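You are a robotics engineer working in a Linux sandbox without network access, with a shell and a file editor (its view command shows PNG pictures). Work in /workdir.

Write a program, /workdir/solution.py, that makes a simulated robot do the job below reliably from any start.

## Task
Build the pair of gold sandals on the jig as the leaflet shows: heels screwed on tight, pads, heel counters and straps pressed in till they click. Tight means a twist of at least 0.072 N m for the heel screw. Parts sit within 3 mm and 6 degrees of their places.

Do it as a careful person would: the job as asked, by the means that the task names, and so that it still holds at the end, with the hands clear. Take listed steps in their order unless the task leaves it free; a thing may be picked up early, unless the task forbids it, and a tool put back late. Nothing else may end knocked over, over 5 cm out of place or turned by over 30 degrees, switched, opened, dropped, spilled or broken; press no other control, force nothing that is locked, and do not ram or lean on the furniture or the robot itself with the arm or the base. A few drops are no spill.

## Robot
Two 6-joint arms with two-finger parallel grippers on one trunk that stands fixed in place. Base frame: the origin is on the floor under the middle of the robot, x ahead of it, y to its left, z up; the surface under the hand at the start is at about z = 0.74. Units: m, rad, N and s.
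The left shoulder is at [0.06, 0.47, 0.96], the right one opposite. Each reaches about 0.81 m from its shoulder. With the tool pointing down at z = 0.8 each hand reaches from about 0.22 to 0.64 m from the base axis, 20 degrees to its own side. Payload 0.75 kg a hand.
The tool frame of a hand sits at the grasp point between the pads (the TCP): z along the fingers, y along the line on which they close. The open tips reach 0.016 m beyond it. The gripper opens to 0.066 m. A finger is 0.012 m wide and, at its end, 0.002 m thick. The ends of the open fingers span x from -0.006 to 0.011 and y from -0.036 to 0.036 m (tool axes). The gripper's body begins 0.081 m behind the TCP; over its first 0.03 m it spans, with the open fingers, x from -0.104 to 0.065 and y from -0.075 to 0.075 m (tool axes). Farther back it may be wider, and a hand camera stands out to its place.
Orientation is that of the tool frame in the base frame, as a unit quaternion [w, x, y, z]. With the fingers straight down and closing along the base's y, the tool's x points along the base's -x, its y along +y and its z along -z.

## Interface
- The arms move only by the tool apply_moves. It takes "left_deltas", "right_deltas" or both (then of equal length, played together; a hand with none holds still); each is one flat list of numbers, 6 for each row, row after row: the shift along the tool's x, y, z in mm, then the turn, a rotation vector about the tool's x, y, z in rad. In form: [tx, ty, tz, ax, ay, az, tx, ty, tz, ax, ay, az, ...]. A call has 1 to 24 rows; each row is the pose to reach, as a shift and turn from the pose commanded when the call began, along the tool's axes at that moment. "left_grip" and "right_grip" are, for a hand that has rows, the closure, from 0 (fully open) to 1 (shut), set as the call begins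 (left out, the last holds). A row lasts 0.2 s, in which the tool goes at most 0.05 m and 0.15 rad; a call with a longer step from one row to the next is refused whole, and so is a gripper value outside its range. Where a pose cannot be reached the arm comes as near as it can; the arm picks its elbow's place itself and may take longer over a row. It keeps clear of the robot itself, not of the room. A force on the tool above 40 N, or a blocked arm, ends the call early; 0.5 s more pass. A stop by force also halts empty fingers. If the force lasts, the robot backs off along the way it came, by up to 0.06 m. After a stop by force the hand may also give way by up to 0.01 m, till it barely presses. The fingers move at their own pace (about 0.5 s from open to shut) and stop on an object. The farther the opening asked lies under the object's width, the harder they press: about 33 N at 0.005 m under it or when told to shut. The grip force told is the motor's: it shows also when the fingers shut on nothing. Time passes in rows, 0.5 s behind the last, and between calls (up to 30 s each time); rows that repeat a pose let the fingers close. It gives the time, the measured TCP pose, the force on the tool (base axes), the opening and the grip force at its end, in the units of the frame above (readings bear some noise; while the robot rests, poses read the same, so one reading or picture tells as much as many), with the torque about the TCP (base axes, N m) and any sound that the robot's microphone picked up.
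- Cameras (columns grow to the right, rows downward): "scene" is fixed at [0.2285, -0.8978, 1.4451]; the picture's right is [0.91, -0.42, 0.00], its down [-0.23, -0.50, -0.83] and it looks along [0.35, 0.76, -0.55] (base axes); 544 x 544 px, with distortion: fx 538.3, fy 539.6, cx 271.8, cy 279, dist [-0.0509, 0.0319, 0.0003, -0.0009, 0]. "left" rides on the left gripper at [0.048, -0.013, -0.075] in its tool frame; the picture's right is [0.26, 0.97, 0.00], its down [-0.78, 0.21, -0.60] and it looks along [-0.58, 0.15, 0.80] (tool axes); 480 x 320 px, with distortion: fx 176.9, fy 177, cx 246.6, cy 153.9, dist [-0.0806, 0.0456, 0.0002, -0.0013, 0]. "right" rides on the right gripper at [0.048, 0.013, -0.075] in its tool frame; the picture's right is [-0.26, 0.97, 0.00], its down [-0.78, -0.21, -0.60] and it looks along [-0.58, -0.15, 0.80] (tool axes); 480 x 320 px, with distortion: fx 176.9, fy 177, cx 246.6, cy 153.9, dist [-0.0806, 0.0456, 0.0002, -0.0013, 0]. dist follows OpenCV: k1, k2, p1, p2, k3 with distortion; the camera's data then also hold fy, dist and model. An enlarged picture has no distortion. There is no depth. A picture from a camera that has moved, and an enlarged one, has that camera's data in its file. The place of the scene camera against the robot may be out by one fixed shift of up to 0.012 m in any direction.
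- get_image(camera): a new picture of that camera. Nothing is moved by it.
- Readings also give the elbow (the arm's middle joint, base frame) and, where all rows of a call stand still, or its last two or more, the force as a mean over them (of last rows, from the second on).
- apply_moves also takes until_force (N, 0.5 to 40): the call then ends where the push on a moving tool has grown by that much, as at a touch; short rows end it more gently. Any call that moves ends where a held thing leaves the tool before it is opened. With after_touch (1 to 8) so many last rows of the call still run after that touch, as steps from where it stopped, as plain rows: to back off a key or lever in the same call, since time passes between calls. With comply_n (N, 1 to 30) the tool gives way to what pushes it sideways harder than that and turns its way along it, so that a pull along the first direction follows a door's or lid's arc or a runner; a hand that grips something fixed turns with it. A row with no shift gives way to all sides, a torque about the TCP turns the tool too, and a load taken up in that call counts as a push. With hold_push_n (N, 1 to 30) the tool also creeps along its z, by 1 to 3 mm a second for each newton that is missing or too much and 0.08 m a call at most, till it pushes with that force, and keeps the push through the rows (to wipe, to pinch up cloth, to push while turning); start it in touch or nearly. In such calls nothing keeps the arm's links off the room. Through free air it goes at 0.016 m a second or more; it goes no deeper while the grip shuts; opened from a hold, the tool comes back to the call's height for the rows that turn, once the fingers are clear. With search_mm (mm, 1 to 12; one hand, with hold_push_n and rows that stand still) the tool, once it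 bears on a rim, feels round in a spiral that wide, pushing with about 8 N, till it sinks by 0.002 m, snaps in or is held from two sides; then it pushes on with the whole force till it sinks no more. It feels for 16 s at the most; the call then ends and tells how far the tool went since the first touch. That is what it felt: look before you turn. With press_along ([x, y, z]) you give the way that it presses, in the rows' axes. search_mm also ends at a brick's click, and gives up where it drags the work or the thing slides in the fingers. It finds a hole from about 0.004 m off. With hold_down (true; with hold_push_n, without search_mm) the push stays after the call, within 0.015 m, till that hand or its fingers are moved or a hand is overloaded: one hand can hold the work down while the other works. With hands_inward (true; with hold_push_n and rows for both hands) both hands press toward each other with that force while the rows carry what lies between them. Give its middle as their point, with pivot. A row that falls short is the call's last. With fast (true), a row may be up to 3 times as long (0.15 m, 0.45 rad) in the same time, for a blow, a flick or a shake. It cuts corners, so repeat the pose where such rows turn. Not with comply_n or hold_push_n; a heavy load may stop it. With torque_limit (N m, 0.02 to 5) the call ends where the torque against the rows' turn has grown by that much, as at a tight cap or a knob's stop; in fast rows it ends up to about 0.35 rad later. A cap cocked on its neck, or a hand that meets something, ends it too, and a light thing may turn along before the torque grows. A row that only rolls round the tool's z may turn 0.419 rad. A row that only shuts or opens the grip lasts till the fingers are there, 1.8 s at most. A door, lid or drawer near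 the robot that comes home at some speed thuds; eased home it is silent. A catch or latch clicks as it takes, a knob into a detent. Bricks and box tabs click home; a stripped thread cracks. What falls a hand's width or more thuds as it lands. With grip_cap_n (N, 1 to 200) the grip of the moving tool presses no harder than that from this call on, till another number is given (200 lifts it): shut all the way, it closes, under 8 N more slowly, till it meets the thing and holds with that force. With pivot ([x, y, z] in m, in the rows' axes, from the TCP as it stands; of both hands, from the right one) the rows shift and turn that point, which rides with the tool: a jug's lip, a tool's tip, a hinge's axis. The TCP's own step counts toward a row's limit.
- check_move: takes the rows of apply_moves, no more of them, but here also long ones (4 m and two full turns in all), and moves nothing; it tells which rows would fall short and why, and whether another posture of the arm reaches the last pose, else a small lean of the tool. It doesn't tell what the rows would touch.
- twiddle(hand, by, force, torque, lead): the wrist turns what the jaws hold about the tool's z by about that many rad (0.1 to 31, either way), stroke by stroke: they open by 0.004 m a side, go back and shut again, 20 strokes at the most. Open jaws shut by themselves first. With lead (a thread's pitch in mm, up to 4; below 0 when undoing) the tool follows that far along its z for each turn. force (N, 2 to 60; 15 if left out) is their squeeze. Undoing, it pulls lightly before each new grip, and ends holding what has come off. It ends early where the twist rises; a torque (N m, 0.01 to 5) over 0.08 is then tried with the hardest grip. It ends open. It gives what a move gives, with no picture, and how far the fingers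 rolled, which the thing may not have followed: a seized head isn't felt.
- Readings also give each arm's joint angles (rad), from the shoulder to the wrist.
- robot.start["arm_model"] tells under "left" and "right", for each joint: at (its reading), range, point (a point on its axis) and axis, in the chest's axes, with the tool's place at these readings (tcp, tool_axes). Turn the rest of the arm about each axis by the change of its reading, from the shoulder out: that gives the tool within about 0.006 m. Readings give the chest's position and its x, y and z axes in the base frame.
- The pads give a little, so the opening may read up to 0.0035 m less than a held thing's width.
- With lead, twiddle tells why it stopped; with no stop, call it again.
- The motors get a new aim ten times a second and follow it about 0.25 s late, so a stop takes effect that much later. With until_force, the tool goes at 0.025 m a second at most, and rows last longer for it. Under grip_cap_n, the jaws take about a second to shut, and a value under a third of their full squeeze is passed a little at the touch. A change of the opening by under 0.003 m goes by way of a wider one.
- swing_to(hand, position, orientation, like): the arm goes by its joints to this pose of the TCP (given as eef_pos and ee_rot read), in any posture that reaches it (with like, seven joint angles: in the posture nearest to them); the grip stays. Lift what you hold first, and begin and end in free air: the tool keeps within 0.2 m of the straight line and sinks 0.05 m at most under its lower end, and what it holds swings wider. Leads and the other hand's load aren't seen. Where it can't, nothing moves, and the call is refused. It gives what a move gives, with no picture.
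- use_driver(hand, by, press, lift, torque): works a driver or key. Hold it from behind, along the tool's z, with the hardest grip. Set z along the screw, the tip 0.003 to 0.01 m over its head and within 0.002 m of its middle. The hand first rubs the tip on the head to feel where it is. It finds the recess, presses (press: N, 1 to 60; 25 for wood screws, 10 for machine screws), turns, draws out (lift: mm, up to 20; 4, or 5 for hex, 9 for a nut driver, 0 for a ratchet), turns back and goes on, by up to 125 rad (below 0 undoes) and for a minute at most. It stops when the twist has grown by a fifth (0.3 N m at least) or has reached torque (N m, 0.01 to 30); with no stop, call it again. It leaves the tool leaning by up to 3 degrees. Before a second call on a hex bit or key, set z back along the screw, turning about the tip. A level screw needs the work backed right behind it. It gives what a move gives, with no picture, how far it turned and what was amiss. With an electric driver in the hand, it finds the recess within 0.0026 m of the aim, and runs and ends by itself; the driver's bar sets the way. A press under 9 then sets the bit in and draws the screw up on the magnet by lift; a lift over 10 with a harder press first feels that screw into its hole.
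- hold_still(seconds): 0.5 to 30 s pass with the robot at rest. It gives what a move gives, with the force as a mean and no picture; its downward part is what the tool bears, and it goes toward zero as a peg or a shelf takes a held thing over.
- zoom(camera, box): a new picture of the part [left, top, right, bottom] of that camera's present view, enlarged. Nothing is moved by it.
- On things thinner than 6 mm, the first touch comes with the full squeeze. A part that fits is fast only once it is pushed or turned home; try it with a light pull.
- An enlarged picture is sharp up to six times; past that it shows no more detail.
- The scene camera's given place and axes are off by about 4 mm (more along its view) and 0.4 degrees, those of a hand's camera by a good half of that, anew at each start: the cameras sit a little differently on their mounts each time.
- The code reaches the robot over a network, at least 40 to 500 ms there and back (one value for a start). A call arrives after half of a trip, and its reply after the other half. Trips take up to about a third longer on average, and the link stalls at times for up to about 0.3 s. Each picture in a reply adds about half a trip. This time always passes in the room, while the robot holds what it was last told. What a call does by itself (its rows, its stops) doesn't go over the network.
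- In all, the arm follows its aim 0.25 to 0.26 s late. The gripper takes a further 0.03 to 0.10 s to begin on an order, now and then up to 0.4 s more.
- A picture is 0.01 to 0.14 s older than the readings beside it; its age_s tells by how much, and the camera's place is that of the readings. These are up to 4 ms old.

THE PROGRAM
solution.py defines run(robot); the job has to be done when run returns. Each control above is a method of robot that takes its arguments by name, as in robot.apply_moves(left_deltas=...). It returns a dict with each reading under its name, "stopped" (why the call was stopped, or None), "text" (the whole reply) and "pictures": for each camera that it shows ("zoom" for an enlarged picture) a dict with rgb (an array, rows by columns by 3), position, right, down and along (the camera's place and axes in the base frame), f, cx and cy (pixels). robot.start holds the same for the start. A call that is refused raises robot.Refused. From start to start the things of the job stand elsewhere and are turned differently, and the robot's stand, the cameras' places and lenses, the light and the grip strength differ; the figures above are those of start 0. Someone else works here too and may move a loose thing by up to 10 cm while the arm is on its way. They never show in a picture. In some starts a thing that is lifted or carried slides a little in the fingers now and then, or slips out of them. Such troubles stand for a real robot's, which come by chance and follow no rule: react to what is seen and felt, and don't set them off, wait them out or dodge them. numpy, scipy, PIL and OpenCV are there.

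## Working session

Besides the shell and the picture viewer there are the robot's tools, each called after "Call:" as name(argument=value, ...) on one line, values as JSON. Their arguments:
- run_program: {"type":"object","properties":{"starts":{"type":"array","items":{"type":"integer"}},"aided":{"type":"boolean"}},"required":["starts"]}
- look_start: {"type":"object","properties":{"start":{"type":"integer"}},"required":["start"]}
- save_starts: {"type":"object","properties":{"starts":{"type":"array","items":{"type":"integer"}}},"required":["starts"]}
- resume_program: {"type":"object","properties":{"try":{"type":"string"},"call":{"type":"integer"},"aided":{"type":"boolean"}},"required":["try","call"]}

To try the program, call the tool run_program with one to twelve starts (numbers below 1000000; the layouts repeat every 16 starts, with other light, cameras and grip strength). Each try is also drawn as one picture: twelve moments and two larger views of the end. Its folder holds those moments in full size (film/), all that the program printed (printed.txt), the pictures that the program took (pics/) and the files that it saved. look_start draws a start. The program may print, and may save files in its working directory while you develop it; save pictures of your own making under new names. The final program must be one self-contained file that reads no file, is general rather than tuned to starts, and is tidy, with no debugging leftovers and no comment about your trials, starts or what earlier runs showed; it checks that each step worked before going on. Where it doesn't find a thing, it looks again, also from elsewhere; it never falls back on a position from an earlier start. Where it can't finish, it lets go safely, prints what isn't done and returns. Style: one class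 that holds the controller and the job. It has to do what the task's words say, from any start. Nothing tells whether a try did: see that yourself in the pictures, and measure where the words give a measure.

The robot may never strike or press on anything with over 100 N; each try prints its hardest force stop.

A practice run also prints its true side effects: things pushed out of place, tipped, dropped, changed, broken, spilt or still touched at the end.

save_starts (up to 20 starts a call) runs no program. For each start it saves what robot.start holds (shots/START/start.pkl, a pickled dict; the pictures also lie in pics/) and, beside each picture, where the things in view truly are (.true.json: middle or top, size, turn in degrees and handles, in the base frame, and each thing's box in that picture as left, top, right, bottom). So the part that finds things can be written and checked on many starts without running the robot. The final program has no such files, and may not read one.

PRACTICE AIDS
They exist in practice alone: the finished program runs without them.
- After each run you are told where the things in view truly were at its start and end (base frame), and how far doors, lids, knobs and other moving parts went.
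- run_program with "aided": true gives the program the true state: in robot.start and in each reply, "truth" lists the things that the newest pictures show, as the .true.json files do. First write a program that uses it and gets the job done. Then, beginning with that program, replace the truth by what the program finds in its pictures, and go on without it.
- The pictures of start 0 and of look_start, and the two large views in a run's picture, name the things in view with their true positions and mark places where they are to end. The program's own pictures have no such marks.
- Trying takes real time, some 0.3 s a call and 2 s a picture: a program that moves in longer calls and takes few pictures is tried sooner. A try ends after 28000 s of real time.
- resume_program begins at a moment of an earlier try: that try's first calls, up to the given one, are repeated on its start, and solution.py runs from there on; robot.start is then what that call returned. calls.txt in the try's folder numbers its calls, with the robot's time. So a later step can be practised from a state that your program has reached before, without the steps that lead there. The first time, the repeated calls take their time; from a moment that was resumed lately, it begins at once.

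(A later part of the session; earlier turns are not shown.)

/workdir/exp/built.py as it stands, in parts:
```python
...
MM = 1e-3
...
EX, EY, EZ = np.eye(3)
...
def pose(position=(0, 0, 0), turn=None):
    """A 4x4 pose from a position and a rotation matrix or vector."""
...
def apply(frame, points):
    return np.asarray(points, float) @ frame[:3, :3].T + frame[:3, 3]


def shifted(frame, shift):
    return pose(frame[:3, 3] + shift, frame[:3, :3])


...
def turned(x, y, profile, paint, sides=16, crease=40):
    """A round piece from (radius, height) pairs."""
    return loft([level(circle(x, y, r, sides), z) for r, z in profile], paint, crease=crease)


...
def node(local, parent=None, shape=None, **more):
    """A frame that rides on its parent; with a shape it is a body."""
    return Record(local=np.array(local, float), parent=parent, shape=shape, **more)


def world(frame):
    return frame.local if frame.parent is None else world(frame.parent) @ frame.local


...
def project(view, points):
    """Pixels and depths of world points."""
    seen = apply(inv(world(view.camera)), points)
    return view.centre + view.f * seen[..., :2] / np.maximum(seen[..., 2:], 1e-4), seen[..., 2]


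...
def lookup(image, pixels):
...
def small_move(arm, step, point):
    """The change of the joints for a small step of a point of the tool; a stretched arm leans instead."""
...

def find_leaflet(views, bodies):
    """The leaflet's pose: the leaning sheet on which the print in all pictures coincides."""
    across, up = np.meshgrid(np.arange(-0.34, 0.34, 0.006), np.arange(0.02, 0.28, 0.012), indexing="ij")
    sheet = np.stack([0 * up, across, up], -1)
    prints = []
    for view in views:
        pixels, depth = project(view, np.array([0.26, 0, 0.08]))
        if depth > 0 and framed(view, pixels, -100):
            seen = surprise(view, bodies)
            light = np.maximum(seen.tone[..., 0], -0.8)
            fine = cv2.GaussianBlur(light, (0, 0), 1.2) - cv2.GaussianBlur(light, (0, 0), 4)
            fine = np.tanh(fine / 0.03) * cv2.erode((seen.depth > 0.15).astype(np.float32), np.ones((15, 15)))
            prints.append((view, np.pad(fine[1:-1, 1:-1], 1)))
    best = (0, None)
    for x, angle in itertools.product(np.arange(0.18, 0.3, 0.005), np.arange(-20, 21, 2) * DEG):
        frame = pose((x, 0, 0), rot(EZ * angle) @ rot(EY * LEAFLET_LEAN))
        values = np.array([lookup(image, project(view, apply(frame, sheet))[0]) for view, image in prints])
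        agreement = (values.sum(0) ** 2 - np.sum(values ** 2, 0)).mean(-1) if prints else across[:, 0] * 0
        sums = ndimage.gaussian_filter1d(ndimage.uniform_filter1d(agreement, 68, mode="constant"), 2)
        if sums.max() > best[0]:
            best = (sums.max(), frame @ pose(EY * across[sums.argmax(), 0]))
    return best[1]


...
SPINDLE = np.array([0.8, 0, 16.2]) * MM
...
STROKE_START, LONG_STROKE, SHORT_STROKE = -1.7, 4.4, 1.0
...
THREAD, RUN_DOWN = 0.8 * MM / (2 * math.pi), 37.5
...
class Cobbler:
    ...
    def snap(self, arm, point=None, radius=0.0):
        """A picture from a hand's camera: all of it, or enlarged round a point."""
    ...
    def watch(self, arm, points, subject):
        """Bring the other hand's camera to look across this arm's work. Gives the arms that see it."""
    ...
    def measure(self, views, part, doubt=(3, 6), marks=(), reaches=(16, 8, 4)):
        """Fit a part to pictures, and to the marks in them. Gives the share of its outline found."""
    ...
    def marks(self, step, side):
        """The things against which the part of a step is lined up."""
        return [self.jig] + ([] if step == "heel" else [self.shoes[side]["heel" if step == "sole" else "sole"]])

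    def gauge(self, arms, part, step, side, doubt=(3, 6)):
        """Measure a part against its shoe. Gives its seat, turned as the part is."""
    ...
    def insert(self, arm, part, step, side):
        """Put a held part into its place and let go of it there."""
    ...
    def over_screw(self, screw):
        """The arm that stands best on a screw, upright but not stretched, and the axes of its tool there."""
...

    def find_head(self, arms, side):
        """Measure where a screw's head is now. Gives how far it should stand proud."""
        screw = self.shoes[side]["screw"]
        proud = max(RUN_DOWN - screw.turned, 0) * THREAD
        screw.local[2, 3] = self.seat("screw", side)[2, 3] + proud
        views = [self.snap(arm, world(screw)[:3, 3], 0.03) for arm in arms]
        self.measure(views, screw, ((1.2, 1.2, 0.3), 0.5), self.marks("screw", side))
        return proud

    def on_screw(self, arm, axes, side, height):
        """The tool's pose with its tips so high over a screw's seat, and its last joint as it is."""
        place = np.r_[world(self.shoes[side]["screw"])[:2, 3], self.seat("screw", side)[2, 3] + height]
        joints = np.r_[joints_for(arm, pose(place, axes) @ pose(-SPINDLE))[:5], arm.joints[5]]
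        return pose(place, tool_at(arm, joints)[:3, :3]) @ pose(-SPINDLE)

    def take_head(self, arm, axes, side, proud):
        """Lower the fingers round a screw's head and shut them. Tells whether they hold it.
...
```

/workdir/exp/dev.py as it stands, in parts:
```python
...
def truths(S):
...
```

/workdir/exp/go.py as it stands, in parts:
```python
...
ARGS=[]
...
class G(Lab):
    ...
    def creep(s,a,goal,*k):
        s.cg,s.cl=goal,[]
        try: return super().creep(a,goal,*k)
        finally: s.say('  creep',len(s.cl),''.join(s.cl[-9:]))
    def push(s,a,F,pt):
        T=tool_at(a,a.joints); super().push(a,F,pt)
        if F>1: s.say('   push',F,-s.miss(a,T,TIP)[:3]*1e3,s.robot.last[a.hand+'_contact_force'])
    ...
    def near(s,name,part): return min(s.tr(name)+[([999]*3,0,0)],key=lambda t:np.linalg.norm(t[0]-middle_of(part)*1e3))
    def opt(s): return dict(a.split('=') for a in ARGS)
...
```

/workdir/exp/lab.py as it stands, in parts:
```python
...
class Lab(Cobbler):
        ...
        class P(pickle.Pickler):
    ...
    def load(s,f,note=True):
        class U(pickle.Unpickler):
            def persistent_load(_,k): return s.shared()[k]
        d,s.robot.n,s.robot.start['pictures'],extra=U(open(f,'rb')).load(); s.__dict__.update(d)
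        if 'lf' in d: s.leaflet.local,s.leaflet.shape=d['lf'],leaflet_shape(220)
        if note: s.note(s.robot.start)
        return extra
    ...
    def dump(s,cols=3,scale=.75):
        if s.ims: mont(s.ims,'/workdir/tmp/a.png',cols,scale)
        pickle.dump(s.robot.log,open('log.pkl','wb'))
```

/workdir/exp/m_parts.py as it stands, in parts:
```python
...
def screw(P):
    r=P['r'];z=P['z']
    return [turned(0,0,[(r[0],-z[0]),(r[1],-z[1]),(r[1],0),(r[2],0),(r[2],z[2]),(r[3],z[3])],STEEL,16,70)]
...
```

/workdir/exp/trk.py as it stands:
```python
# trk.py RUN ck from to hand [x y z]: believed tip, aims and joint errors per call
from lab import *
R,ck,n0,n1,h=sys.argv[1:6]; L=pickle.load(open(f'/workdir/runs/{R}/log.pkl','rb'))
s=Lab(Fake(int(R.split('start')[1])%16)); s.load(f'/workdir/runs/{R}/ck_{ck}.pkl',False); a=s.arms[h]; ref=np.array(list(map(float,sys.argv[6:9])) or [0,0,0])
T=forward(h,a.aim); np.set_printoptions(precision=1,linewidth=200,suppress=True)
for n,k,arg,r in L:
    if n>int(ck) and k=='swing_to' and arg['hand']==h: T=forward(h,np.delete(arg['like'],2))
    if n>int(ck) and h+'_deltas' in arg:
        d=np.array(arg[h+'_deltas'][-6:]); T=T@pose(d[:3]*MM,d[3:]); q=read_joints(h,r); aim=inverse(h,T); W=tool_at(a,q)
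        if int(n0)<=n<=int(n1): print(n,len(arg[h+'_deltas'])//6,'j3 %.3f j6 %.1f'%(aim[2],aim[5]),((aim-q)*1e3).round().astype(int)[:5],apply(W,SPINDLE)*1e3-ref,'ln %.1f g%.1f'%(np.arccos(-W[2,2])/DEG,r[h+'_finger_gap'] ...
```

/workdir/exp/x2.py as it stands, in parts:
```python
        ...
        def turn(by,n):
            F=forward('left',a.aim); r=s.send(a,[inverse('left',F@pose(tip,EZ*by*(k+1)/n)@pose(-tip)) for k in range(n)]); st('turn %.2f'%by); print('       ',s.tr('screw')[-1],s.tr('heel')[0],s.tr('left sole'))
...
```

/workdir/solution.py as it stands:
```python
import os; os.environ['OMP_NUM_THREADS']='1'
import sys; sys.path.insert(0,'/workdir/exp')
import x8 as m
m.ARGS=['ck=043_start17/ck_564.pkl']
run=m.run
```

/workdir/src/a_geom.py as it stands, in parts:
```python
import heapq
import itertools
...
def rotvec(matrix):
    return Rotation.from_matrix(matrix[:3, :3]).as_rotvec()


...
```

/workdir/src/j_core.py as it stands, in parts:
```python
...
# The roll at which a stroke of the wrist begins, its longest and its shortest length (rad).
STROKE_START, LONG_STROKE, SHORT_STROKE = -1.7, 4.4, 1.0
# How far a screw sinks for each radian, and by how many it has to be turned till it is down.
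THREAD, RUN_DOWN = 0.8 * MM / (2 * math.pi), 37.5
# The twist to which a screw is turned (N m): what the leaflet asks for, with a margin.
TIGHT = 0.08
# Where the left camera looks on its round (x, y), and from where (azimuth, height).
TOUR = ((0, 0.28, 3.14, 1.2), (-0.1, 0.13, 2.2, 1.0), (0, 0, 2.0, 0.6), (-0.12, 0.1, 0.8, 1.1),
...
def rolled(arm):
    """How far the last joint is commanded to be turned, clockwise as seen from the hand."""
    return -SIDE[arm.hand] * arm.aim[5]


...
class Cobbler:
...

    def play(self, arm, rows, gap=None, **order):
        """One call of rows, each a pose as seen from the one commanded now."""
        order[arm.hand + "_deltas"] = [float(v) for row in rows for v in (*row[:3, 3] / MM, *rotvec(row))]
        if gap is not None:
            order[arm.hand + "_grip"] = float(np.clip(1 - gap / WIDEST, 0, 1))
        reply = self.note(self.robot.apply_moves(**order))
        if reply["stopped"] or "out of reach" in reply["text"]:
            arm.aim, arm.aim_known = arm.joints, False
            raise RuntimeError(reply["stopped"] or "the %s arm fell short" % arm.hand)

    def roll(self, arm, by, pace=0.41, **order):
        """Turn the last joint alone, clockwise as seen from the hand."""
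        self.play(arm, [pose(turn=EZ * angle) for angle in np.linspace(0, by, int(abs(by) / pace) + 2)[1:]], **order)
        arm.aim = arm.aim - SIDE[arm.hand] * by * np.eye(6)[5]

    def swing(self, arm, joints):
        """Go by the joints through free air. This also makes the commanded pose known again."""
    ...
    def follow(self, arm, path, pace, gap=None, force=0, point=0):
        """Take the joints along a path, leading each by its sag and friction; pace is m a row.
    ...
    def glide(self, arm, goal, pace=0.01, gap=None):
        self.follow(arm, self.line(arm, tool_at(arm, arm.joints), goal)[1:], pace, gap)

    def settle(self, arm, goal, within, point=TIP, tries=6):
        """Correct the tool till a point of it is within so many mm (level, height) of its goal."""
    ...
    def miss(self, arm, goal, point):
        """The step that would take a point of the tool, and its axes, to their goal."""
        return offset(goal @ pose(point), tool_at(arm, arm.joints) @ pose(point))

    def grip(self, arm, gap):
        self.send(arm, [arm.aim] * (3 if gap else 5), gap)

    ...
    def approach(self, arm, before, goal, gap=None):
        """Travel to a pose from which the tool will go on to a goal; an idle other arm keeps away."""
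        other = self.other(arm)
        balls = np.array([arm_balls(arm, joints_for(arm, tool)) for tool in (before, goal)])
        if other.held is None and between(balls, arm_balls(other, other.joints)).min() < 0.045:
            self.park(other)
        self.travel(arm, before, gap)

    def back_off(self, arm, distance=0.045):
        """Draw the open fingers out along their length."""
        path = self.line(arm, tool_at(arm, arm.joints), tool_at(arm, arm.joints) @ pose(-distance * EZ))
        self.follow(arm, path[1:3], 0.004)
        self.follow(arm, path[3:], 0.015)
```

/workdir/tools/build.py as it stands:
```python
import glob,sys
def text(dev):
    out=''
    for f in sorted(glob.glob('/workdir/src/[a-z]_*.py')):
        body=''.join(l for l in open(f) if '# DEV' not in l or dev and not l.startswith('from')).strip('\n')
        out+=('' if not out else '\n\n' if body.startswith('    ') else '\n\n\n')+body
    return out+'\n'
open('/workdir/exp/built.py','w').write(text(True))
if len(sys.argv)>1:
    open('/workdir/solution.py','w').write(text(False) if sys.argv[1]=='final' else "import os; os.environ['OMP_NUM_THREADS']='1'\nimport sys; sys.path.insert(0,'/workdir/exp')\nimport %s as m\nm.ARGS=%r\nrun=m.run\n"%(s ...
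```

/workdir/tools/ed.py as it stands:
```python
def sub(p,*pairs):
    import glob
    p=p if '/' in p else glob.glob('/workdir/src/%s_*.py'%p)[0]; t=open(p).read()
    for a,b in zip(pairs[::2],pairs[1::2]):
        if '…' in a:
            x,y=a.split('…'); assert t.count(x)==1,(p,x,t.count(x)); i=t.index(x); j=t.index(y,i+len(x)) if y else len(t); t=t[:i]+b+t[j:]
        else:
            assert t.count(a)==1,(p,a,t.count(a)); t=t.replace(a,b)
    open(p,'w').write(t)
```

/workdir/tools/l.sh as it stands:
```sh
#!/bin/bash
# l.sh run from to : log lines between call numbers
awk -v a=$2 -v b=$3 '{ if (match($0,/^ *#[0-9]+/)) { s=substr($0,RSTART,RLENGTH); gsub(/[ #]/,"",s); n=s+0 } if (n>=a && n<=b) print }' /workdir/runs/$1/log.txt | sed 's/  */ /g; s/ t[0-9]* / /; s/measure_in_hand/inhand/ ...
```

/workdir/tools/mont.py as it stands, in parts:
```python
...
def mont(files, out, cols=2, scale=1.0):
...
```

```bash
cd /workdir && for s in 3 4 7 10 13 17 22; do echo -n "$s: "; grep -E '^ +[0-9.]+ [-0-9.]+ [0-9.]+ \(' runs/043_start$s/log.txt | awk '{gsub(/[(),]/,""); printf "%d:%d/%d ", $1,$(NF-1)+90,$NF}'; echo; done; tools/l.sh 043_start17 564 640 160 | grep push; cd exp; python trk.py 043_start17 564 565 600 left -76 55 70
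```

```text
3: 2:0/3 5:0/0 8:-2/7 10:-4/3 13:-1/5 16:-3/3 19:-3/2 21:-3/2 24:-3/1 26:-4/2 29:-3/2 32:-3/2 35:-3/3 35:-3/3 36:-3/3 37:-3/3 37:-3/3 38:-4/3 39:-4/3 39:-4/4 40:-4/6 41:-7/4 41:-9/11 42:-10/3 43:-11/6 43:-12/12 44:-11/3 45:-9/3 45:-10/3 46:-10/6 47:-12/12 
4: 2:1/2 5:0/0 8:1/2 10:1/0 13:1/1 16:1/0 19:0/1 21:0/0 24:-1/2 26:-1/0 29:-1/0 32:0/0 35:1/0 35:1/0 36:1/0 37:1/0 37:1/0 38:1/0 39:1/0 39:1/0 40:1/0 41:1/1 41:1/0 42:1/0 43:1/0 43:1/0 44:1/0 45:1/1 45:1/0 2:0/4 5:-1/2 8:0/5 10:-1/2 13:-1/3 16:-1/1 19:-1/3 21:-2/2 24:-1/3 26:-1/0 29:-2/0 32:-2/0 35:-1/1 35:-1/1 36:-1/0 37:-1/0 37:-1/0 38:0/0 39:0/0 39:0/0 40:0/0 41:0/0 41:0/0 42:0/1 43:0/3 43:0/0 44:0/1 45:0/2 45:0/1 46:0/0 
7: 2:-2/1 5:-3/0 8:-4/1 10:-4/1 13:-5/1 16:-5/0 19:-5/3 21:-5/1 24:-6/0 26:-6/0 29:-2/0 32:-2/0 35:1/0 35:1/0 36:1/0 37:1/0 37:0/0 38:0/0 39:0/0 39:0/0 40:0/0 2:-2/2 5:-3/1 8:-3/0 10:-3/0 13:-5/2 16:-5/0 19:-6/4 21:-6/1 24:-5/1 26:-6/0 29:-4/1 32:-4/0 35:-4/1 35:-4/1 36:-4/0 37:-4/0 37:-4/0 38:-4/0 39:-4/0 39:-4/0 40:-4/0 41:-4/0 
10: 2:0/2 5:0/1 8:0/2 10:-1/0 13:0/3 16:-1/1 19:-1/2 21:-1/0 24:-1/1 26:-2/0 29:0/0 32:-1/0 35:1/0 35:1/0 36:1/0 37:1/0 37:1/0 38:2/0 39:2/0 39:2/0 40:1/0 2:1/3 5:0/1 8:0/4 10:-1/2 13:0/0 16:0/0 19:0/2 21:0/0 24:-1/1 26:-1/0 29:-1/0 32:-1/0 35:1/0 35:1/0 36:1/0 37:1/0 37:1/0 38:1/0 39:1/0 39:1/0 40:1/0 41:1/0 41:1/0 42:1/0 43:1/0 43:1/0 44:1/1 45:1/1 45:1/0 46:1/1 47:1/1 47:1/0 48:1/0 
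13: 2:-3/3 5:-4/1 8:-5/2 10:-5/1 13:-5/2 16:-5/1 19:-5/1 21:-5/0 24:-3/1 26:-3/0 29:0/0 32:0/0 35:1/0 35:1/0 36:1/0 37:1/0 37:1/0 38:2/0 39:1/0 39:1/0 40:1/0 2:1/1 5:0/1 8:1/2 10:1/0 13:1/2 16:1/0 19:1/1 21:0/0 24:1/0 26:1/0 29:1/0 32:1/0 35:2/0 35:1/0 36:1/0 37:1/0 37:1/0 38:2/0 39:2/0 39:2/0 40:2/0 41:2/2 41:1/0 42:1/0 43:1/0 43:1/0 44:1/0 45:1/0 45:1/0 46:1/1 47:1/0 47:1/0 
17: 2:0/1 5:-1/0 8:-1/1 10:-1/0 13:-2/1 16:-3/0 19:0/1 21:0/0 24:0/0 26:0/0 29:0/0 32:0/0 35:1/0 35:1/0 36:1/0 37:0/0 37:0/0 38:0/0 39:0/0 39:0/0 40:0/1 2:1/3 5:0/2 8:1/3 10:1/2 13:1/3 16:0/1 19:0/0 21:-1/1 24:-1/2 26:-1/0 29:-2/0 32:-2/0 35:1/0 35:1/0 36:1/0 37:1/0 37:1/0 38:2/0 39:1/0 39:1/0 40:1/0 41:1/0 
22: 2:-2/6 5:-3/2 8:-2/3 10:-3/0 13:-3/2 16:-4/2 19:-3/4 21:-4/0 24:-4/3 26:-4/0 29:-3/0 32:-3/0 35:0/1 35:0/1 36:0/1 37:0/0 37:-1/0 38:0/0 39:0/0 39:0/0 40:0/0 2:0/1 5:0/0 8:-1/2 10:-2/1 13:-2/0 16:-3/0 19:-3/0 21:-4/0 24:-5/1 26:-5/0 29:-3/0 32:-4/0 35:-2/0 35:-2/0 36:-2/0 37:-2/0 37:-2/0 38:-2/0 39:-2/0 39:-2/0 40:-2/0 
#581 push 5 [-0.1 -0.2 -0.2] [1.4, -3.1, 11.9]
#600 push 5 [0.1 -0.1 -0.1] [4.0, -4.3, 13.0]
#620 push 5 [0. 0.1 -0. ] [0.0, -0.1, 8.0]
566 3 j3 1.222 j6 -0.0 [  0 -29   1  -2  -6] [ 0.2 -0.7 23.1] ln 0.1 g18.0 [-0.5, 0.0, -1.0]
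567 7 j3 1.222 j6 2.7 [  0 -29   1  -1  -1] [ 1.7 -2.8 23.2] ln 0.3 g18.0 [2.9, -3.2, 0.3]
569 1 j3 1.222 j6 2.7 [  0 -29  -1   1   0] [ 1.6 -2.5 23. ] ln 0.3 g18.0 [2.1, -2.0, -0.5]
572 8 j3 1.243 j6 2.7 [  0 -29  -7  -4   3] [-0.7 -0.2  7.8] ln 0.2 g18.0 [1.2, -0.1, -1.2]
573 3 j3 1.250 j6 2.7 [  0 -10  -1   2   1] [-0.4 -0.3  7.7] ln 0.1 g18.0 [-3.0, 3.7, 1.1]
574 1 j3 1.251 j6 2.7 [ 0 -9  0  1 -2] [-0.5 -0.1  6.5] ln 0.1 g18.0 [-0.6, 0.8, 1.8]
575 1 j3 1.252 j6 2.7 [-1 -7  0 -1 -4] [-0.4 -0.1  6.2] ln 0.1 g18.0 [-0.4, 0.1, 2.1]
576 1 j3 1.252 j6 2.7 [ 0 -8  2 -2 -4] [ 0.1 -0.2  4.7] ln 0.1 g18.0 [-1.3, -0.6, 1.9]
577 1 j3 1.254 j6 2.7 [ 0 -8  3 -4 -6] [0.1 0.  4.2] ln 0.1 g18.0 [-0.1, -0.2, 1.7]
578 1 j3 1.255 j6 2.7 [ 1 -8  4 -6 -6] [ 0.7 -0.1  3.5] ln 0.2 g18.0 [1.4, -1.2, 2.0]
579 1 j3 1.257 j6 2.7 [  2 -12   6  -7  -6] [0.7 0.1 1.4] ln 0.2 g18.0 [-0.3, -0.6, 4.0]
580 5 j3 1.257 j6 2.7 [  1 -11   5  -2  -4] [1.3 0.3 1.4] ln 0.2 g7.8 [-2.0, 3.1, 4.3]
581 2 j3 1.257 j6 2.7 [ 0 -1  4 -2  5] [1.3 0.1 1.2] ln 0.2 g7.8 [1.4, -3.1, 11.9]
582 7 j3 1.257 j6 -0.1 [ 0 -1  4 -3 10] [1.1 0.4 1.4] ln 0.4 g7.8 [3.4, -6.1, 9.3]
583 7 j3 1.257 j6 -2.7 [-1 -1  4 -2  3] [1.1 0.4 1.2] ln 0.2 g7.7 [-0.7, -1.6, 6.7]
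584 2 j3 1.251 j6 -2.7 [  1 -20  -1  -1   2] [1.  0.3 1.2] ln 0.1 g7.7 [-0.1, -0.2, 2.7]
585 3 j3 1.251 j6 -2.7 [  0 -20  -1   1   1] [0.8 0.5 1.3] ln 0.3 g17.9 [0.3, 1.7, -0.2]
586 6 j3 1.242 j6 -2.7 [  0 -28  -4  -3   4] [ 0.3 -1.3  9.4] ln 0.3 g17.9 [3.3, -3.6, 0.3]
587 14 j3 1.242 j6 2.7 [  0 -28  -6  -1   7] [ 0.2 -1.4  9. ] ln 0.3 g17.9 [3.9, -5.5, 0.5]
590 3 j3 1.248 j6 2.7 [  0 -10  -3   1  -1] [-0.4 -0.5  8.1] ln 0.1 g17.9 [-0.8, 1.2, 2.1]
591 1 j3 1.249 j6 2.7 [-1 -6 -2  0  2] [ 0.2 -1.6  8.1] ln 0.4 g17.9 [-0.4, -0.4, 3.3]
592 1 j3 1.250 j6 2.7 [ -2 -11  -2   0   1] [-0.8 -0.   3.6] ln 0.2 g17.9 [-4.4, 5.2, 1.0]
593 1 j3 1.251 j6 2.7 [ -3 -11   0   1  -4] [-0.8  0.   3.3] ln 0.3 g17.9 [-3.0, 4.1, 1.4]
594 1 j3 1.253 j6 2.7 [ -4 -11   0   1  -2] [ 0.1 -0.5  3.3] ln 0.0 g17.9 [1.7, -2.3, 1.7]
595 1 j3 1.254 j6 2.7 [ -4 -11   0   1  -1] [ 0.2 -0.4  3. ] ln 0.1 g17.9 [0.5, -2.6, 2.5]
596 1 j3 1.255 j6 2.7 [ -4 -11   1   1  -1] [ 0.3 -0.2  2.5] ln 0.1 g17.9 [2.2, -2.3, 2.0]
597 1 j3 1.256 j6 2.7 [ -3 -10   1   1  -1] [ 0.6 -0.   2.3] ln 0.1 g17.9 [-0.8, 1.6, 2.3]
598 1 j3 1.257 j6 2.7 [-2 -9 -1  1  1] [0.4 0.6 1.4] ln 0.0 g17.9 [0.8, -2.4, 3.5]
599 5 j3 1.257 j6 2.7 [-2 -9 -1  1  1] [0.5 0.6 1.3] ln 0.0 g8.4 [-1.4, 1.2, 4.0]
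600 2 j3 1.263 j6 2.7 [ 1 -2  5 -2  4] [0.6 0.5 1.2] ln 0.1 g8.4 [4.0, -4.3, 13.0]
```

```bash
cd /workdir && cp runs/043_start17/ck_564.pkl runs/055_start17/; cd exp; python trk.py 055_start17 564 576 612 left -76 55 70; python trk.py 055_start17 564 695 704 left -76 55 70; sed -n 34,50p ../src/c_models.py; sed -n 81,90p ../src/c_models.py
```

```text
576 1 j3 1.250 j6 1.7 [  2 -11   2   3  -9] [0.  1.2 3.8] ln 0.4 g17.7 [-3.4, 2.7, 1.5]
577 1 j3 1.252 j6 1.7 [  2 -12   3  -1  -8] [-0.2 -0.4  3.3] ln 0.2 g17.7 [-0.2, 0.4, 2.0]
578 1 j3 1.254 j6 1.7 [  2 -13   5  -4  -3] [ 0.3 -1.3  2.9] ln 0.3 g17.7 [1.7, -1.9, 2.3]
579 1 j3 1.256 j6 1.7 [  2 -14   3  -6   1] [-0.1 -0.4  1.8] ln 0.2 g17.7 [2.2, -2.5, 2.2]
580 5 j3 1.256 j6 1.7 [  2 -14   3  -6   0] [-0.1 -0.3  1.5] ln 0.2 g8.2 [-3.2, 1.4, 2.4]
581 3 j3 1.257 j6 1.7 [  0 -12  -3  -2   9] [-0.2  0.   1.4] ln 0.4 g8.2 [1.1, -1.9, 5.0]
582 11 j3 1.257 j6 -2.7 [  1 -13  -1   0   7] [1.7 0.4 1.7] ln 0.3 g8.2 [3.9, -3.8, 2.7]
583 3 j3 1.251 j6 -2.7 [  0 -28  -7  -2   3] [1.3 0.2 1.6] ln 0.3 g17.9 [3.6, -5.3, -1.2]
584 7 j3 1.243 j6 -2.7 [  0 -21 -10   0   8] [ 0.3 -0.5 12.5] ln 0.5 g17.9 [0.8, -1.9, 0.0]
585 11 j3 1.243 j6 1.7 [  0 -21  -8  -1   5] [-1.1 -1.  13.1] ln 0.4 g17.9 [0.4, 1.4, -0.7]
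588 6 j3 1.242 j6 1.7 [  1 -29  -5   0   1] [-0.3  0.4  8.4] ln 0.1 g17.9 [-0.9, 1.2, -1.7]
589 3 j3 1.247 j6 1.7 [  0 -11  -5   1   5] [-0.5  0.7  6.9] ln 0.1 g17.9 [0.9, 0.0, 1.5]
590 1 j3 1.247 j6 1.7 [ 0 -8 -5  1  2] [-0.5  0.7  6.7] ln 0.1 g17.9 [-1.0, 2.0, 0.9]
591 1 j3 1.247 j6 1.7 [ 0 -9 -4  2 -2] [-0.8  1.1  4.7] ln 0.3 g17.9 [-3.0, 3.4, 1.3]
592 1 j3 1.248 j6 1.7 [  0 -10  -4   4  -5] [-0.9  1.1  3.2] ln 0.4 g17.9 [-2.9, 4.9, 1.3]
593 1 j3 1.249 j6 1.7 [  0 -11  -7  -2   8] [-0.4 -1.2  1.6] ln 0.4 g17.9 [1.9, -3.5, 1.7]
594 5 j3 1.249 j6 1.7 [  0 -12  -6  -1   4] [-0.7 -0.7  1.5] ln 0.3 g8.0 [-2.2, 3.0, -0.3]
595 3 j3 1.260 j6 1.7 [ -1 -14   0  -1   7] [-0.8 -0.5  1.6] ln 0.4 g8.0 [3.2, -3.6, 4.5]
596 11 j3 1.260 j6 -2.7 [  1 -13   1  -1   6] [1.5 0.4 1.9] ln 0.3 g7.9 [2.9, -5.7, 3.1]
597 3 j3 1.253 j6 -2.7 [  0 -28  -8  -1   4] [1.  0.6 1.6] ln 0.3 g17.9 [1.6, -3.2, -1.1]
598 6 j3 1.245 j6 -2.7 [  2 -28  -6   3   3] [0.8 1.1 9.7] ln 0.2 g17.9 [2.3, -3.6, -0.1]
599 11 j3 1.245 j6 1.7 [  1 -27  -5  -3  -1] [-2.3  0.3 10. ] ln 0.2 g17.9 [2.1, -0.3, -0.1]
602 3 j3 1.251 j6 1.7 [  0 -10  -6   1   5] [-2.7  1.   8.6] ln 0.2 g17.9 [-0.9, 0.5, 0.9]
603 1 j3 1.247 j6 1.7 [-1 -6 -9 -1 -1] [-3.   1.1  7.2] ln 0.3 g17.9 [-3.8, 5.1, 0.8]
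604 1 j3 1.245 j6 1.7 [ -2  -8 -11  -2   2] [-2.1  0.2  4.1] ln 0.2 g17.9 [-0.2, 0.2, 0.6]
605 1 j3 1.243 j6 1.7 [ -3  -5 -13  -3   3] [-1.6 -0.3  4.1] ln 0.1 g17.9 [-2.6, 3.1, 2.2]
606 1 j3 1.242 j6 1.7 [ -3  -6 -15  -4   3] [-1.5  0.4  2. ] ln 0.2 g17.9 [-4.1, 6.9, 1.9]
607 1 j3 1.240 j6 1.7 [ -2  -7 -13  -5   1] [-0.5  0.7  1.6] ln 0.2 g17.9 [-6.0, 6.0, 0.3]
608 5 j3 1.240 j6 1.7 [ -1  -9 -11  -5   1] [0.4 0.5 1.4] ln 0.1 g8.0 [-4.9, 5.5, 1.1]
609 3 j3 1.254 j6 1.7 [  1 -12  -5   3  12] [0.4 0.5 1.3] ln 0.2 g8.0 [0.9, -1.3, 3.5]
610 11 j3 1.254 j6 -2.7 [ -1 -12  -3   0   6] [0.2 0.6 1.4] ln 0.1 g8.0 [0.8, -0.7, 1.8]
611 3 j3 1.250 j6 -2.7 [  1 -27  -4   1  -2] [0.4 1.  2.5] ln 0.2 g18.0 [-3.9, 5.6, -1.2]
612 6 j3 1.245 j6 -2.7 [ -1 -27  -8   0   7] [-0.7 -0.7  8.9] ln 0.2 g18.0 [4.0, -5.9, 0.7]
695 1 j3 1.257 j6 1.7 [ -1   6   1 -10  -5] [-0.4 -0.2  1.1] ln 0.1 g18.0 [-2.8, 4.8, 9.7]
696 1 j3 1.257 j6 1.7 [ -1   8   3 -11  -4] [ 0.1 -0.7  1. ] ln 0.3 g18.9 [-1.5, 0.6, 13.9]
697 1 j3 1.258 j6 1.7 [ -1  10   3 -11  -3] [ 0.3 -0.8  1. ] ln 0.3 g18.8 [-3.2, 3.2, 14.2]
698 1 j3 1.259 j6 1.7 [ -1  11   5 -11  -2] [ 0.4 -0.8  1. ] ln 0.3 g18.8 [1.1, -1.3, 17.0]
699 5 j3 1.259 j6 1.7 [-3 12  4 -9  0] [ 0.3 -1.3  0.9] ln 0.4 g8.1 [-0.3, -0.4, 16.4]
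700 3 j3 1.265 j6 1.7 [  0 -13   0   0   9] [-0.2 -0.6  1.2] ln 0.6 g8.1 [0.6, -2.0, 3.6]
701 11 j3 1.265 j6 -2.7 [  1 -12  -1  -2   7] [1.1 0.4 1.4] ln 0.5 g8.0 [0.9, -2.0, 2.7]
702 3 j3 1.259 j6 -2.7 [  1 -28  -6  -3   3] [0.8 0.3 1.6] ln 0.5 g17.9 [3.1, -4.2, -0.7]
703 6 j3 1.247 j6 -2.7 [ -1 -28  -3  -1   6] [ 0.1 -1.5  7.5] ln 0.3 g17.9 [3.4, -6.5, -0.2]
704 11 j3 1.247 j6 1.7 [  0 -28  -3  -4  -1] [-2.5 -0.8  7.6] ln 0.2 g17.9 [2.4, -3.3, -1.1]
def jig_shape():
    rings = [level(rounded(15, 0, 270 - 2 * inset, 216 - 2 * inset, 2.5 - inset, 3), z)
             for inset, z in ((0, MAT_TOP), (0, 15), (0.6, 16.4), (2, JIG_TOP))]
    pieces = [loft(rings, JIG, crease=80)]
    spokes = circle(0, 0, 1, 32)
    square = spokes / np.abs(spokes).max(1)[:, None] * 26.8
    pocket = np.minimum(spokes * 18.65, (16.1, np.inf))
    for side in (1, -1):
        middle = (SOCKET_X, side * SOCKET_Y)
        rings = [level(square + middle, JIG_TOP), level(square + middle, SOCKET_TOP),
                 level(pocket + middle, SOCKET_TOP), level(pocket + middle, JIG_TOP)]
        pieces.append(loft(rings, [ANY, WHITE, ANY], (None, None)))
        pieces += [turned(70, side * y, [(3.3, JIG_TOP), (3.3, 21.6), (2.6, 23.4), (1.3, 24.5)],
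                          WHITE, 12, 80) for y in (14.2, 95.8)]
    return mesh(*pieces)


def heel_shape():
    angle = np.linspace(0.558, 2 * math.pi - 0.558, 30)
    spokes = np.c_[np.cos(angle), np.sin(angle)]
    profile = ((18, 0), (18, 4.1), (17.75, 11), (18.4, 18), (20.35, 25), (21.85, 32), (22.95, 39),
               (24, HEEL_TOP))
    body = loft([level(spokes * r, z) for r, z in profile], [WOOD] + [GOLD] * 6, (TAN, TAN), 50)
    dowel = turned(14, 0, [(2.45, HEEL_TOP), (2.45, 48.4), (1.45, 50)], STEEL, 12, 70)
    return mesh(body, dowel, hole(0, 0, HEEL_TOP, 2.6))
```

```bash
cd /workdir && cat > exp/x8.py <<'EOF'
from go import *
import go
def run(robot):
    go.ARGS=ARGS; out=sys.stdout; sys.stdout=open('log.txt','w',1); s=G(robot); s.B=truths(int(os.getcwd().split('start')[-1].split('_')[0]))[0]
    s.load('/workdir/runs/'+s.opt()['ck']); s.say=lambda *a:0
    side='left'; sh=s.shoes[side]; screw=sh['screw']; V=[]
    def T(tag):
        h,so,sc=s.near('heel',screw),s.near(side+' sole',screw),s.near('screw',screw)
        print('%s h%d/%d s%d F%.0f;'%(tag,h[1]+90,h[2],so[1]+90,s.robot.last[arm.hand+'_contact_force'][2]),end=' ')
    try:
        arm, axes = s.over_screw(screw)
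        over = pose(world(screw)[:3, 3], axes) @ pose(-SPINDLE)
        arm.spinning, arm.opening = True, 0.018
        s.approach(arm, shifted(over, 0.016 * EZ), over, arm.opening); s.roll(arm, -1.7 - rolled(arm))
        s.settle(arm, s.on_screw(arm, axes, side, 10 * MM), (2, 2.5), SPINDLE, 2)
        arms = s.watch(arm, world(screw)[:3, 3] + np.outer((0,0.004, 0.008), EZ), screw)
        def stroke(start,rolls,mode):
            s.roll(arm,start-rolled(arm)); print('\n%.1f %s %.1f:'%(screw.turned,mode,start),end=' '); T('back')
            proud=s.find_head(arms,side); v=s.snap(arm,world(screw)[:3,3],.008); v.blinds=[]; V.append((v,world(screw),s.near('screw',screw)[1]))
            s.settle(arm, s.on_screw(arm, axes, side, proud + 4 * MM), (2, 2.5), SPINDLE, 2)
            tool, depth = s.on_screw(arm, axes, side, 0), proud - (2 if proud > 1.5 * MM else 4) * MM
            s.creep(arm, tool, SPINDLE, depth - MM, depth); T('creep'); s.grip(arm,0); T('grip'); pt=apply(tool,SPINDLE)
            if mode=='old': s.push(arm,5,pt)
            else: s.follow(arm, [arm.joints + small_move(arm, s.miss(arm, tool, SPINDLE) * (1, 1, 0, 0, 0, 0), SPINDLE)], 0.004, force=mode, point=pt)
            T('push')
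            for by in rolls: s.roll(arm,by); screw.turned+=by; T('%.1f'%rolled(arm))
            s.follow(arm,[arm.joints],.004,arm.opening); T('open'); s.glide(arm, s.on_screw(arm, axes, side, proud + 5 * MM), 0.004); print(s.near('screw',screw)[1],end='')
        stroke(-2.7,[1.35]*4,.01)
        stroke(-1.7,[-.3,-.3,-.4,1.35,1.35,1.35,1.35],.01)
        stroke(-2.7,[2.7]*2,14)
        stroke(-2.7,[1.35]*4,14)
        stroke(-1.7,[1.1]*4,'old')
        stroke(-2.7,[1.35]*4,'old')
        stroke(-1.7,[1.1]*3,14)
        stroke(-1.7,[-.3,-.3,-.4,1.3,1.3,1.3],14)
        for k in range(3): stroke(-1.7,[.85],14)
    except Exception: traceback.print_exc(file=sys.stdout)
    finally: sys.stdout=out; pickle.dump(s.robot.log,open('log.pkl','wb')); pickle.dump(V,open('V.pkl','wb'))
EOF
python tools/build.py x8 ck=043_start17/ck_564.pkl
```

```text
(no output)
```

Call:
resume_program(try="043_start17", call=564, aided=true)

```text
start 17: the program ran to its end; ended at 1036 s after 270 calls; force stops 0; side effects: none; picture: runs/056_start17/film.png
truly, at the start (base frame, m): block heel middle [0.718, 0.352, 0.765], turned -102.0 degrees; left sandal sole middle [0.455, 0.17, 0.775], turned -90.0 degrees; block heel middle [0.685, 0.257, 0.765], turned -169.0 degrees; right sandal sole middle [0.455, -0.19, 0.775], turned -90.0 degrees; heel pad middle [0.315, 0.275, 0.761], turned -90.0 degrees; heel counter middle [0.565, 0.297, 0.774], turned -74.0 degrees; wide strap middle [0.323, 0.336, 0.773], turned 129.0 degrees; bow strap middle [0.284, 0.167, 0.756], turned -65.0 degrees; heel screw middle [0.275, 0.043, 0.758], turned -159.0 degrees; heel pad middle [0.315, -0.295, 0.761], turned -90.0 degrees; heel counter middle [0.416, -0.273, 0.774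], turned -114.0 degrees; wide strap middle [0.48, -0.295, 0.775], turned -90.0 degrees; bow strap middle [0.536, -0.327, 0.77], turned -168.0 degrees; sandal jig middle [0.455, -0.01, 0.756], turned -90.0 degrees; sandal kit board middle [0.44, -0.01, 0.767], turned -90.0 degrees; cross screwdriver middle [0.44, -0.388, 0.764], turned 0.0 degrees
truly, at the end (base frame, m): block heel middle [0.363, -0.065, 0.782], turned -90.0 degrees; left sandal sole middle [0.455, 0.045, 0.783], turned -91.0 degrees; block heel middle [0.362, 0.046, 0.782], turned -92.0 degrees; right sandal sole middle [0.456, -0.065, 0.783], turned -90.0 degrees; heel screw middle [0.364, 0.046, 0.804], turned 152.0 degrees; heel pad middle [0.315, 0.275, 0.761], turned -90.0 degrees; heel counter middle [0.564, 0.33, 0.773], turned -72.0 degrees; wide strap middle [0.323, 0.336, 0.773], turned 128.0 degrees; bow strap middle [0.284, 0.167, 0.756], turned -65.0 degrees; heel screw middle [0.275, 0.043, 0.758], turned -159.0 degrees; heel pad middle [0.315, -0.295, 0.761], turned -90.0 degrees; heel counter middle [0.416, -0.273, 0.774], turned -114.0 degrees; wide strap middle [0.48, -0.295, 0.775], turned -90.0 degrees; bow strap middle [0.535, -0.325, 0.77], turned -168.0 degrees; sandal kit board middle [0.44, -0.01, 0.767], turned -90.0 degrees; sandal jig middle [0.455, -0.01, 0.756], turned -90.0 degrees
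```

```bash
cd /workdir; cat runs/056_start17/log.txt
```

```text
0.0 0.01 -2.7: back h0/0 s0 F-1; creep h0/0 s0 F2; grip h0/1 s0 F2; push h0/1 s0 F-1; -1.3 h-5/1 s0 F-2; 0.0 h-6/2 s0 F-1; 1.4 h-6/1 s0 F-2; 2.7 h-6/0 s0 F-1; open h-6/0 s0 F-0; -148.0
5.4 0.01 -1.7: back h-6/0 s0 F0; creep h-6/0 s0 F2; grip h-6/1 s0 F1; push h-6/0 s0 F1; -2.0 h-6/0 s0 F1; -2.3 h-6/0 s0 F-0; -2.7 h-5/0 s0 F3; -1.3 h-6/0 s0 F-2; 0.0 h-6/0 s0 F-2; 1.4 h-6/0 s0 F-2; 2.7 h-6/0 s0 F-2; open h-6/0 s0 F-0; -39.0
9.8 14 -2.7: back h-6/0 s0 F-0; creep h-6/0 s0 F2; grip h-5/0 s0 F6; push h-5/1 s0 F7; 0.0 h-5/0 s0 F8; 2.7 h-6/1 s0 F8; open h-5/0 s0 F-1; 19.0
15.2 14 -2.7: back h-5/0 s0 F-1; creep h-5/0 s0 F11; grip h-5/0 s0 F10; push h-5/1 s0 F8; -1.3 h-6/1 s0 F8; 0.0 h-6/1 s0 F9; 1.4 h-6/1 s0 F8; 2.7 h-6/0 s0 F7; open h-6/0 s0 F-0; 81.0
20.6 old -1.7: back h-6/0 s0 F-0; creep h-5/0 s0 F8; grip h-4/0 s0 F10; push h-4/0 s0 F9; -0.6 h-4/0 s0 F6; 0.5 h-4/0 s-1 F8; 1.6 h-4/0 s-1 F10; 2.7 h-4/0 s0 F7; open h-4/0 s0 F-0; -165.0
25.0 old -2.7: back h-4/0 s0 F1; creep h-4/0 s0 F10; grip h-4/0 s0 F11; push h-4/0 s0 F6; -1.3 h-4/0 s0 F5; 0.0 h-4/0 s0 F11; 1.4 h-5/0 s0 F10; 2.7 h-5/0 s0 F10; open h-5/0 s0 F1; -100.0
30.4 14 -1.7: back h-5/0 s0 F-1; creep h-5/0 s0 F12; grip h-4/0 s0 F12; push h-5/0 s0 F13; -0.6 h-5/0 s0 F10; 0.5 h-5/0 s0 F8; 1.6 h-5/0 s0 F8; open h-5/0 s0 F-0; 78.0
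33.7 14 -1.7: back h-5/0 s0 F-0; creep h-5/0 s0 F12; grip h-3/0 s1 F13; push h-3/0 s1 F14; -2.0 h-3/0 s1 F10; -2.3 h-3/0 s1 F10; -2.7 h-3/0 s1 F11; -1.4 h-3/0 s-1 F14; -0.1 h-3/0 s-1 F9; 1.2 h-3/0 s-1 F10; open h-3/0 s-1 F-0; -83.0
36.6 14 -1.7: back h-3/0 s-1 F-0; creep h-3/0 s0 F14; grip h-2/0 s0 F14; push h-2/1 s0 F8; -0.8 h-2/0 s-1 F8; open h-2/0 s-1 F0; -129.0
37.5 14 -1.7: back h-2/0 s-1 F-0; creep h-2/0 s-1 F13; grip h-2/0 s0 F14; push h-2/0 s0 F12; -0.8 h-2/0 s-1 F11; open h-2/0 s-1 F-1; -173.0
38.3 14 -1.7: back h-2/0 s-1 F-1; creep h-2/0 s-1 F11; grip h-2/0 s0 F11; push h-2/0 s0 F8; -0.8 h-2/0 s-1 F8; open h-2/0 s-1 F-1; 152.0
```

```bash
cd /workdir && cat > tmp/e2.py <<'EOF'
import sys; sys.path.insert(0,'tools')
from ed import sub
sub('j','STROKE_START, LONG_STROKE, SHORT_STROKE = -1.7, 4.4, 1.0','STROKE_START, LONG_STROKE, SHORT_STROKE = -1.7, 4.4, 0.85',
'''# The twist to which a screw is turned (N m): what the leaflet asks for, with a margin.
TIGHT = 0.08
''','',
'''    def play(self, arm, rows, gap=None, **order):
        """One call of rows, each a pose as seen from the one commanded now."""
        order[arm.hand + "_deltas"] = [float(v) for row in rows for v in (*row[:3, 3] / MM, *rotvec(row))]''',
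'''    def play(self, arm, rows, gap=None):
        """One call of rows, each a pose as seen from the one commanded now."""
        order = {arm.hand + "_deltas": [float(v) for row in rows for v in (*row[:3, 3] / MM, *rotvec(row))]}''',
'def roll(self, arm, by, pace=0.41, **order):','def roll(self, arm, by):','int(abs(by) / pace) + 2)[1:]], **order)','int(abs(by) / 0.41) + 2)[1:]])')
sub('g','def find_leaflet(views, bodies):','''def head_patch(view, screw):
    """The top of a screw's head in a picture, as if seen from above, with ten pixels to a mm."""
    points = np.insert(np.mgrid[-45:46, -45:46].T * 0.1, 2, 4, -1) * MM + world(screw)[:3, 3]
    return np.log(lookup(view.smooth, project(view, points)[0]).mean(-1) + 5)


def unturned(before, after):
    """Whether the cross stands alike in two patches of a screw's head."""
    radius, after = np.hypot(*np.mgrid[-37:38, -37:38]), after[8:-8, 8:-8]
    match = cv2.matchTemplate(before, after, cv2.TM_CCOEFF_NORMED, mask=(radius < 37).astype(np.uint8))
    row, column = np.unravel_index(match.argmax(), match.shape)
    recess = (radius < 26).astype(np.float32)
    crosses = [cv2.GaussianBlur(patch, (0, 0), 1.5)
               - cv2.GaussianBlur(patch * recess, (0, 0), 6) / (cv2.GaussianBlur(recess, (0, 0), 6) + 1e-6)
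               for patch in (before[row:row + 75, column:column + 75], after)]
    print("      alike %.2f" % np.corrcoef([cross[radius < 24] for cross in crosses])[0, 1])  # DEV
    return bool(np.corrcoef([cross[radius < 24] for cross in crosses])[0, 1] > 0.7)


def find_leaflet(views, bodies):''')
sub('m','    def find_head(self, arms, side):…    def on_screw','''    def find_head(self, arms, side):
        """Measure where a screw's head is now. Gives a close picture of its top."""
        screw = self.shoes[side]["screw"]
        screw.local[2, 3] = self.seat("screw", side)[2, 3] + max(RUN_DOWN - screw.turned, 0) * THREAD
        views = [self.snap(arm, world(screw)[:3, 3], 0.03) for arm in arms]
        self.measure(views, screw, ((1.2, 1.2, 0.3), 0.5), self.marks("screw", side))
        close = self.snap(arms[0], world(screw)[:3, 3])
        close.camera = views[0].camera
        return head_patch(close, screw)

''','    def take_head(self, arm, axes, side, proud):…    # ------------------------------------------------------------ the job','''    def take_head(self, arm, axes, side):
        """Set the fingertips on the sole round a screw's head and shut them. Tells whether they hold it.

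        They keep the sole pressed down, lest the thread drag the heel round under it.
        """
        self.settle(arm, self.on_screw(arm, axes, side, OVER_HEAD), (2, 2.5), SPINDLE, 2)
        tool = self.on_screw(arm, axes, side, 0)
        self.creep(arm, tool, SPINDLE, 0, -4 * MM)
        across, along, _ = self.miss(arm, tool, SPINDLE)[:3] * (1, 1, 0) @ tool[:3, :3]
        print("      off %.1f %.1f" % (across / MM, along / MM))  # DEV
        if abs(across) > 2 * MM or abs(along) > 3 * MM:
            return False
        self.grip(arm, 0)
        if not 6 * MM < arm.gap < 11 * MM:
            return False
        centred = arm.joints + small_move(arm, self.miss(arm, tool, SPINDLE) * (1, 1, 0, 0, 0, 0), SPINDLE)
        self.follow(arm, [centred], 0.004, force=13, point=apply(tool, SPINDLE))
        return True

    def stroke(self, arm, axes, side):
        """Turn a screw on, near its end only by an eighth of a turn. Gives how far the fingers turned."""
        screw, by = self.shoes[side]["screw"], 0.0
        if self.take_head(arm, axes, side):
            start = rolled(arm)
            # The robot ends the move if the head slips out of the fingers.
            with contextlib.suppress(RuntimeError):
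                self.roll(arm, np.clip(RUN_DOWN + 2 - screw.turned, SHORT_STROKE, LONG_STROKE))
            by = rolled(arm) - start
        screw.turned += by
        print("      %.1f %.3f %.1f" % (screw.turned, arm.twist, arm.gap / MM), self.near("screw", screw), self.near("heel", screw)[1:])  # DEV
        self.follow(arm, [arm.joints], 0.004, arm.opening)
        self.glide(arm, self.on_screw(arm, axes, side, OVER_HEAD), 0.004)
        if not arm.aim_known:
            self.swing(arm, arm.joints)
        self.roll(arm, STROKE_START - rolled(arm))
        return by

    def tighten(self, side):
        """Run a screw down with the fingers, till its cross has twice stayed behind their hardest grip.

        The twist at which they slip lies well over the one asked for.
        """
        screw = self.shoes[side]["screw"]
        arm, axes = self.over_screw(screw)
        over = pose(world(screw)[:3, 3], axes) @ pose(-SPINDLE)
        arm.spinning, arm.opening = True, 0.018
        self.approach(arm, shifted(over, 0.016 * EZ), over, arm.opening)
        self.roll(arm, STROKE_START - rolled(arm))
        self.settle(arm, self.on_screw(arm, axes, side, OVER_HEAD), (2, 2.5), SPINDLE, 2)
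        arms = self.watch(arm, self.seat("screw", side)[:3, 3] + np.outer((2, 5, 8), MM * EZ), screw)
        head, slips = self.find_head(arms, side), 0
        for _ in range(22):
            by = self.stroke(arm, axes, side)
            before, head = head, self.find_head(arms, side)
            slips += abs(by - SHORT_STROKE) < 0.2 and unturned(before, head)
            if slips == 2 or screw.turned > RUN_DOWN + 9:
                break
        self.back_off(arm, 0.025)
        arm.spinning = False
        seat = self.gauge(arms, screw, "screw", side, ((1.5, 1.5, 3), 1))
        proud = world(screw)[2, 3] - seat[2, 3]
        if slips < 2 or proud > 1.3 * MM:
            screw.turned = RUN_DOWN - proud / THREAD
            raise RuntimeError("the screw does not get tight")
        screw.local, screw.fast = seat, True

''')
EOF
python tmp/e2.py; sed -n 1,22p src/a_geom.py; sed -i 's/^import heapq/import contextlib\nimport heapq/' src/a_geom.py; python tools/build.py; cd exp; python - <<'EOF'
from lab import *
V=pickle.load(open('/workdir/runs/056_start17/V.pkl','rb')); P=[head_patch(v,node(F)) for v,F,y in V]
for i,j in itertools.combinations(range(5,len(V)),2): print(abs((V[i][2]-V[j][2]+45)%90-45),end=''); unturned(P[i],P[j])
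import glob
mont([V[-1][0].rgb[...,::-1]]+sorted(glob.glob('/workdir/runs/056_start17/v/*'))[-1:],'/workdir/tmp/a.png',1)
EOF
```

```text
import heapq
import itertools
import math
from types import SimpleNamespace as Record

import cv2
import numpy as np
from scipy import ndimage
from scipy.interpolate import CubicSpline, PchipInterpolator
from scipy.spatial import ConvexHull, cKDTree
from scipy.spatial.transform import Rotation

MM = 1e-3
DEG = math.pi / 180
EX, EY, EZ = np.eye(3)
HANDS = ("left", "right")
OTHER = {"left": "right", "right": "left"}
SIDE = {"left": 1.0, "right": -1.0}


# ---------------------------------------------------------------- poses

25.0      alike 0.18
27.0      alike 0.17
8.0      alike 0.15
36.0      alike 0.10
8.0      alike 0.20
2.0      alike 0.96
17.0      alike 0.68
29.0      alike 0.27
17.0      alike 0.41
19.0      alike 0.61
27.0      alike 0.29
19.0      alike 0.51
44.0      alike 0.19
0.0      alike 0.89
44.0      alike 0.02
```

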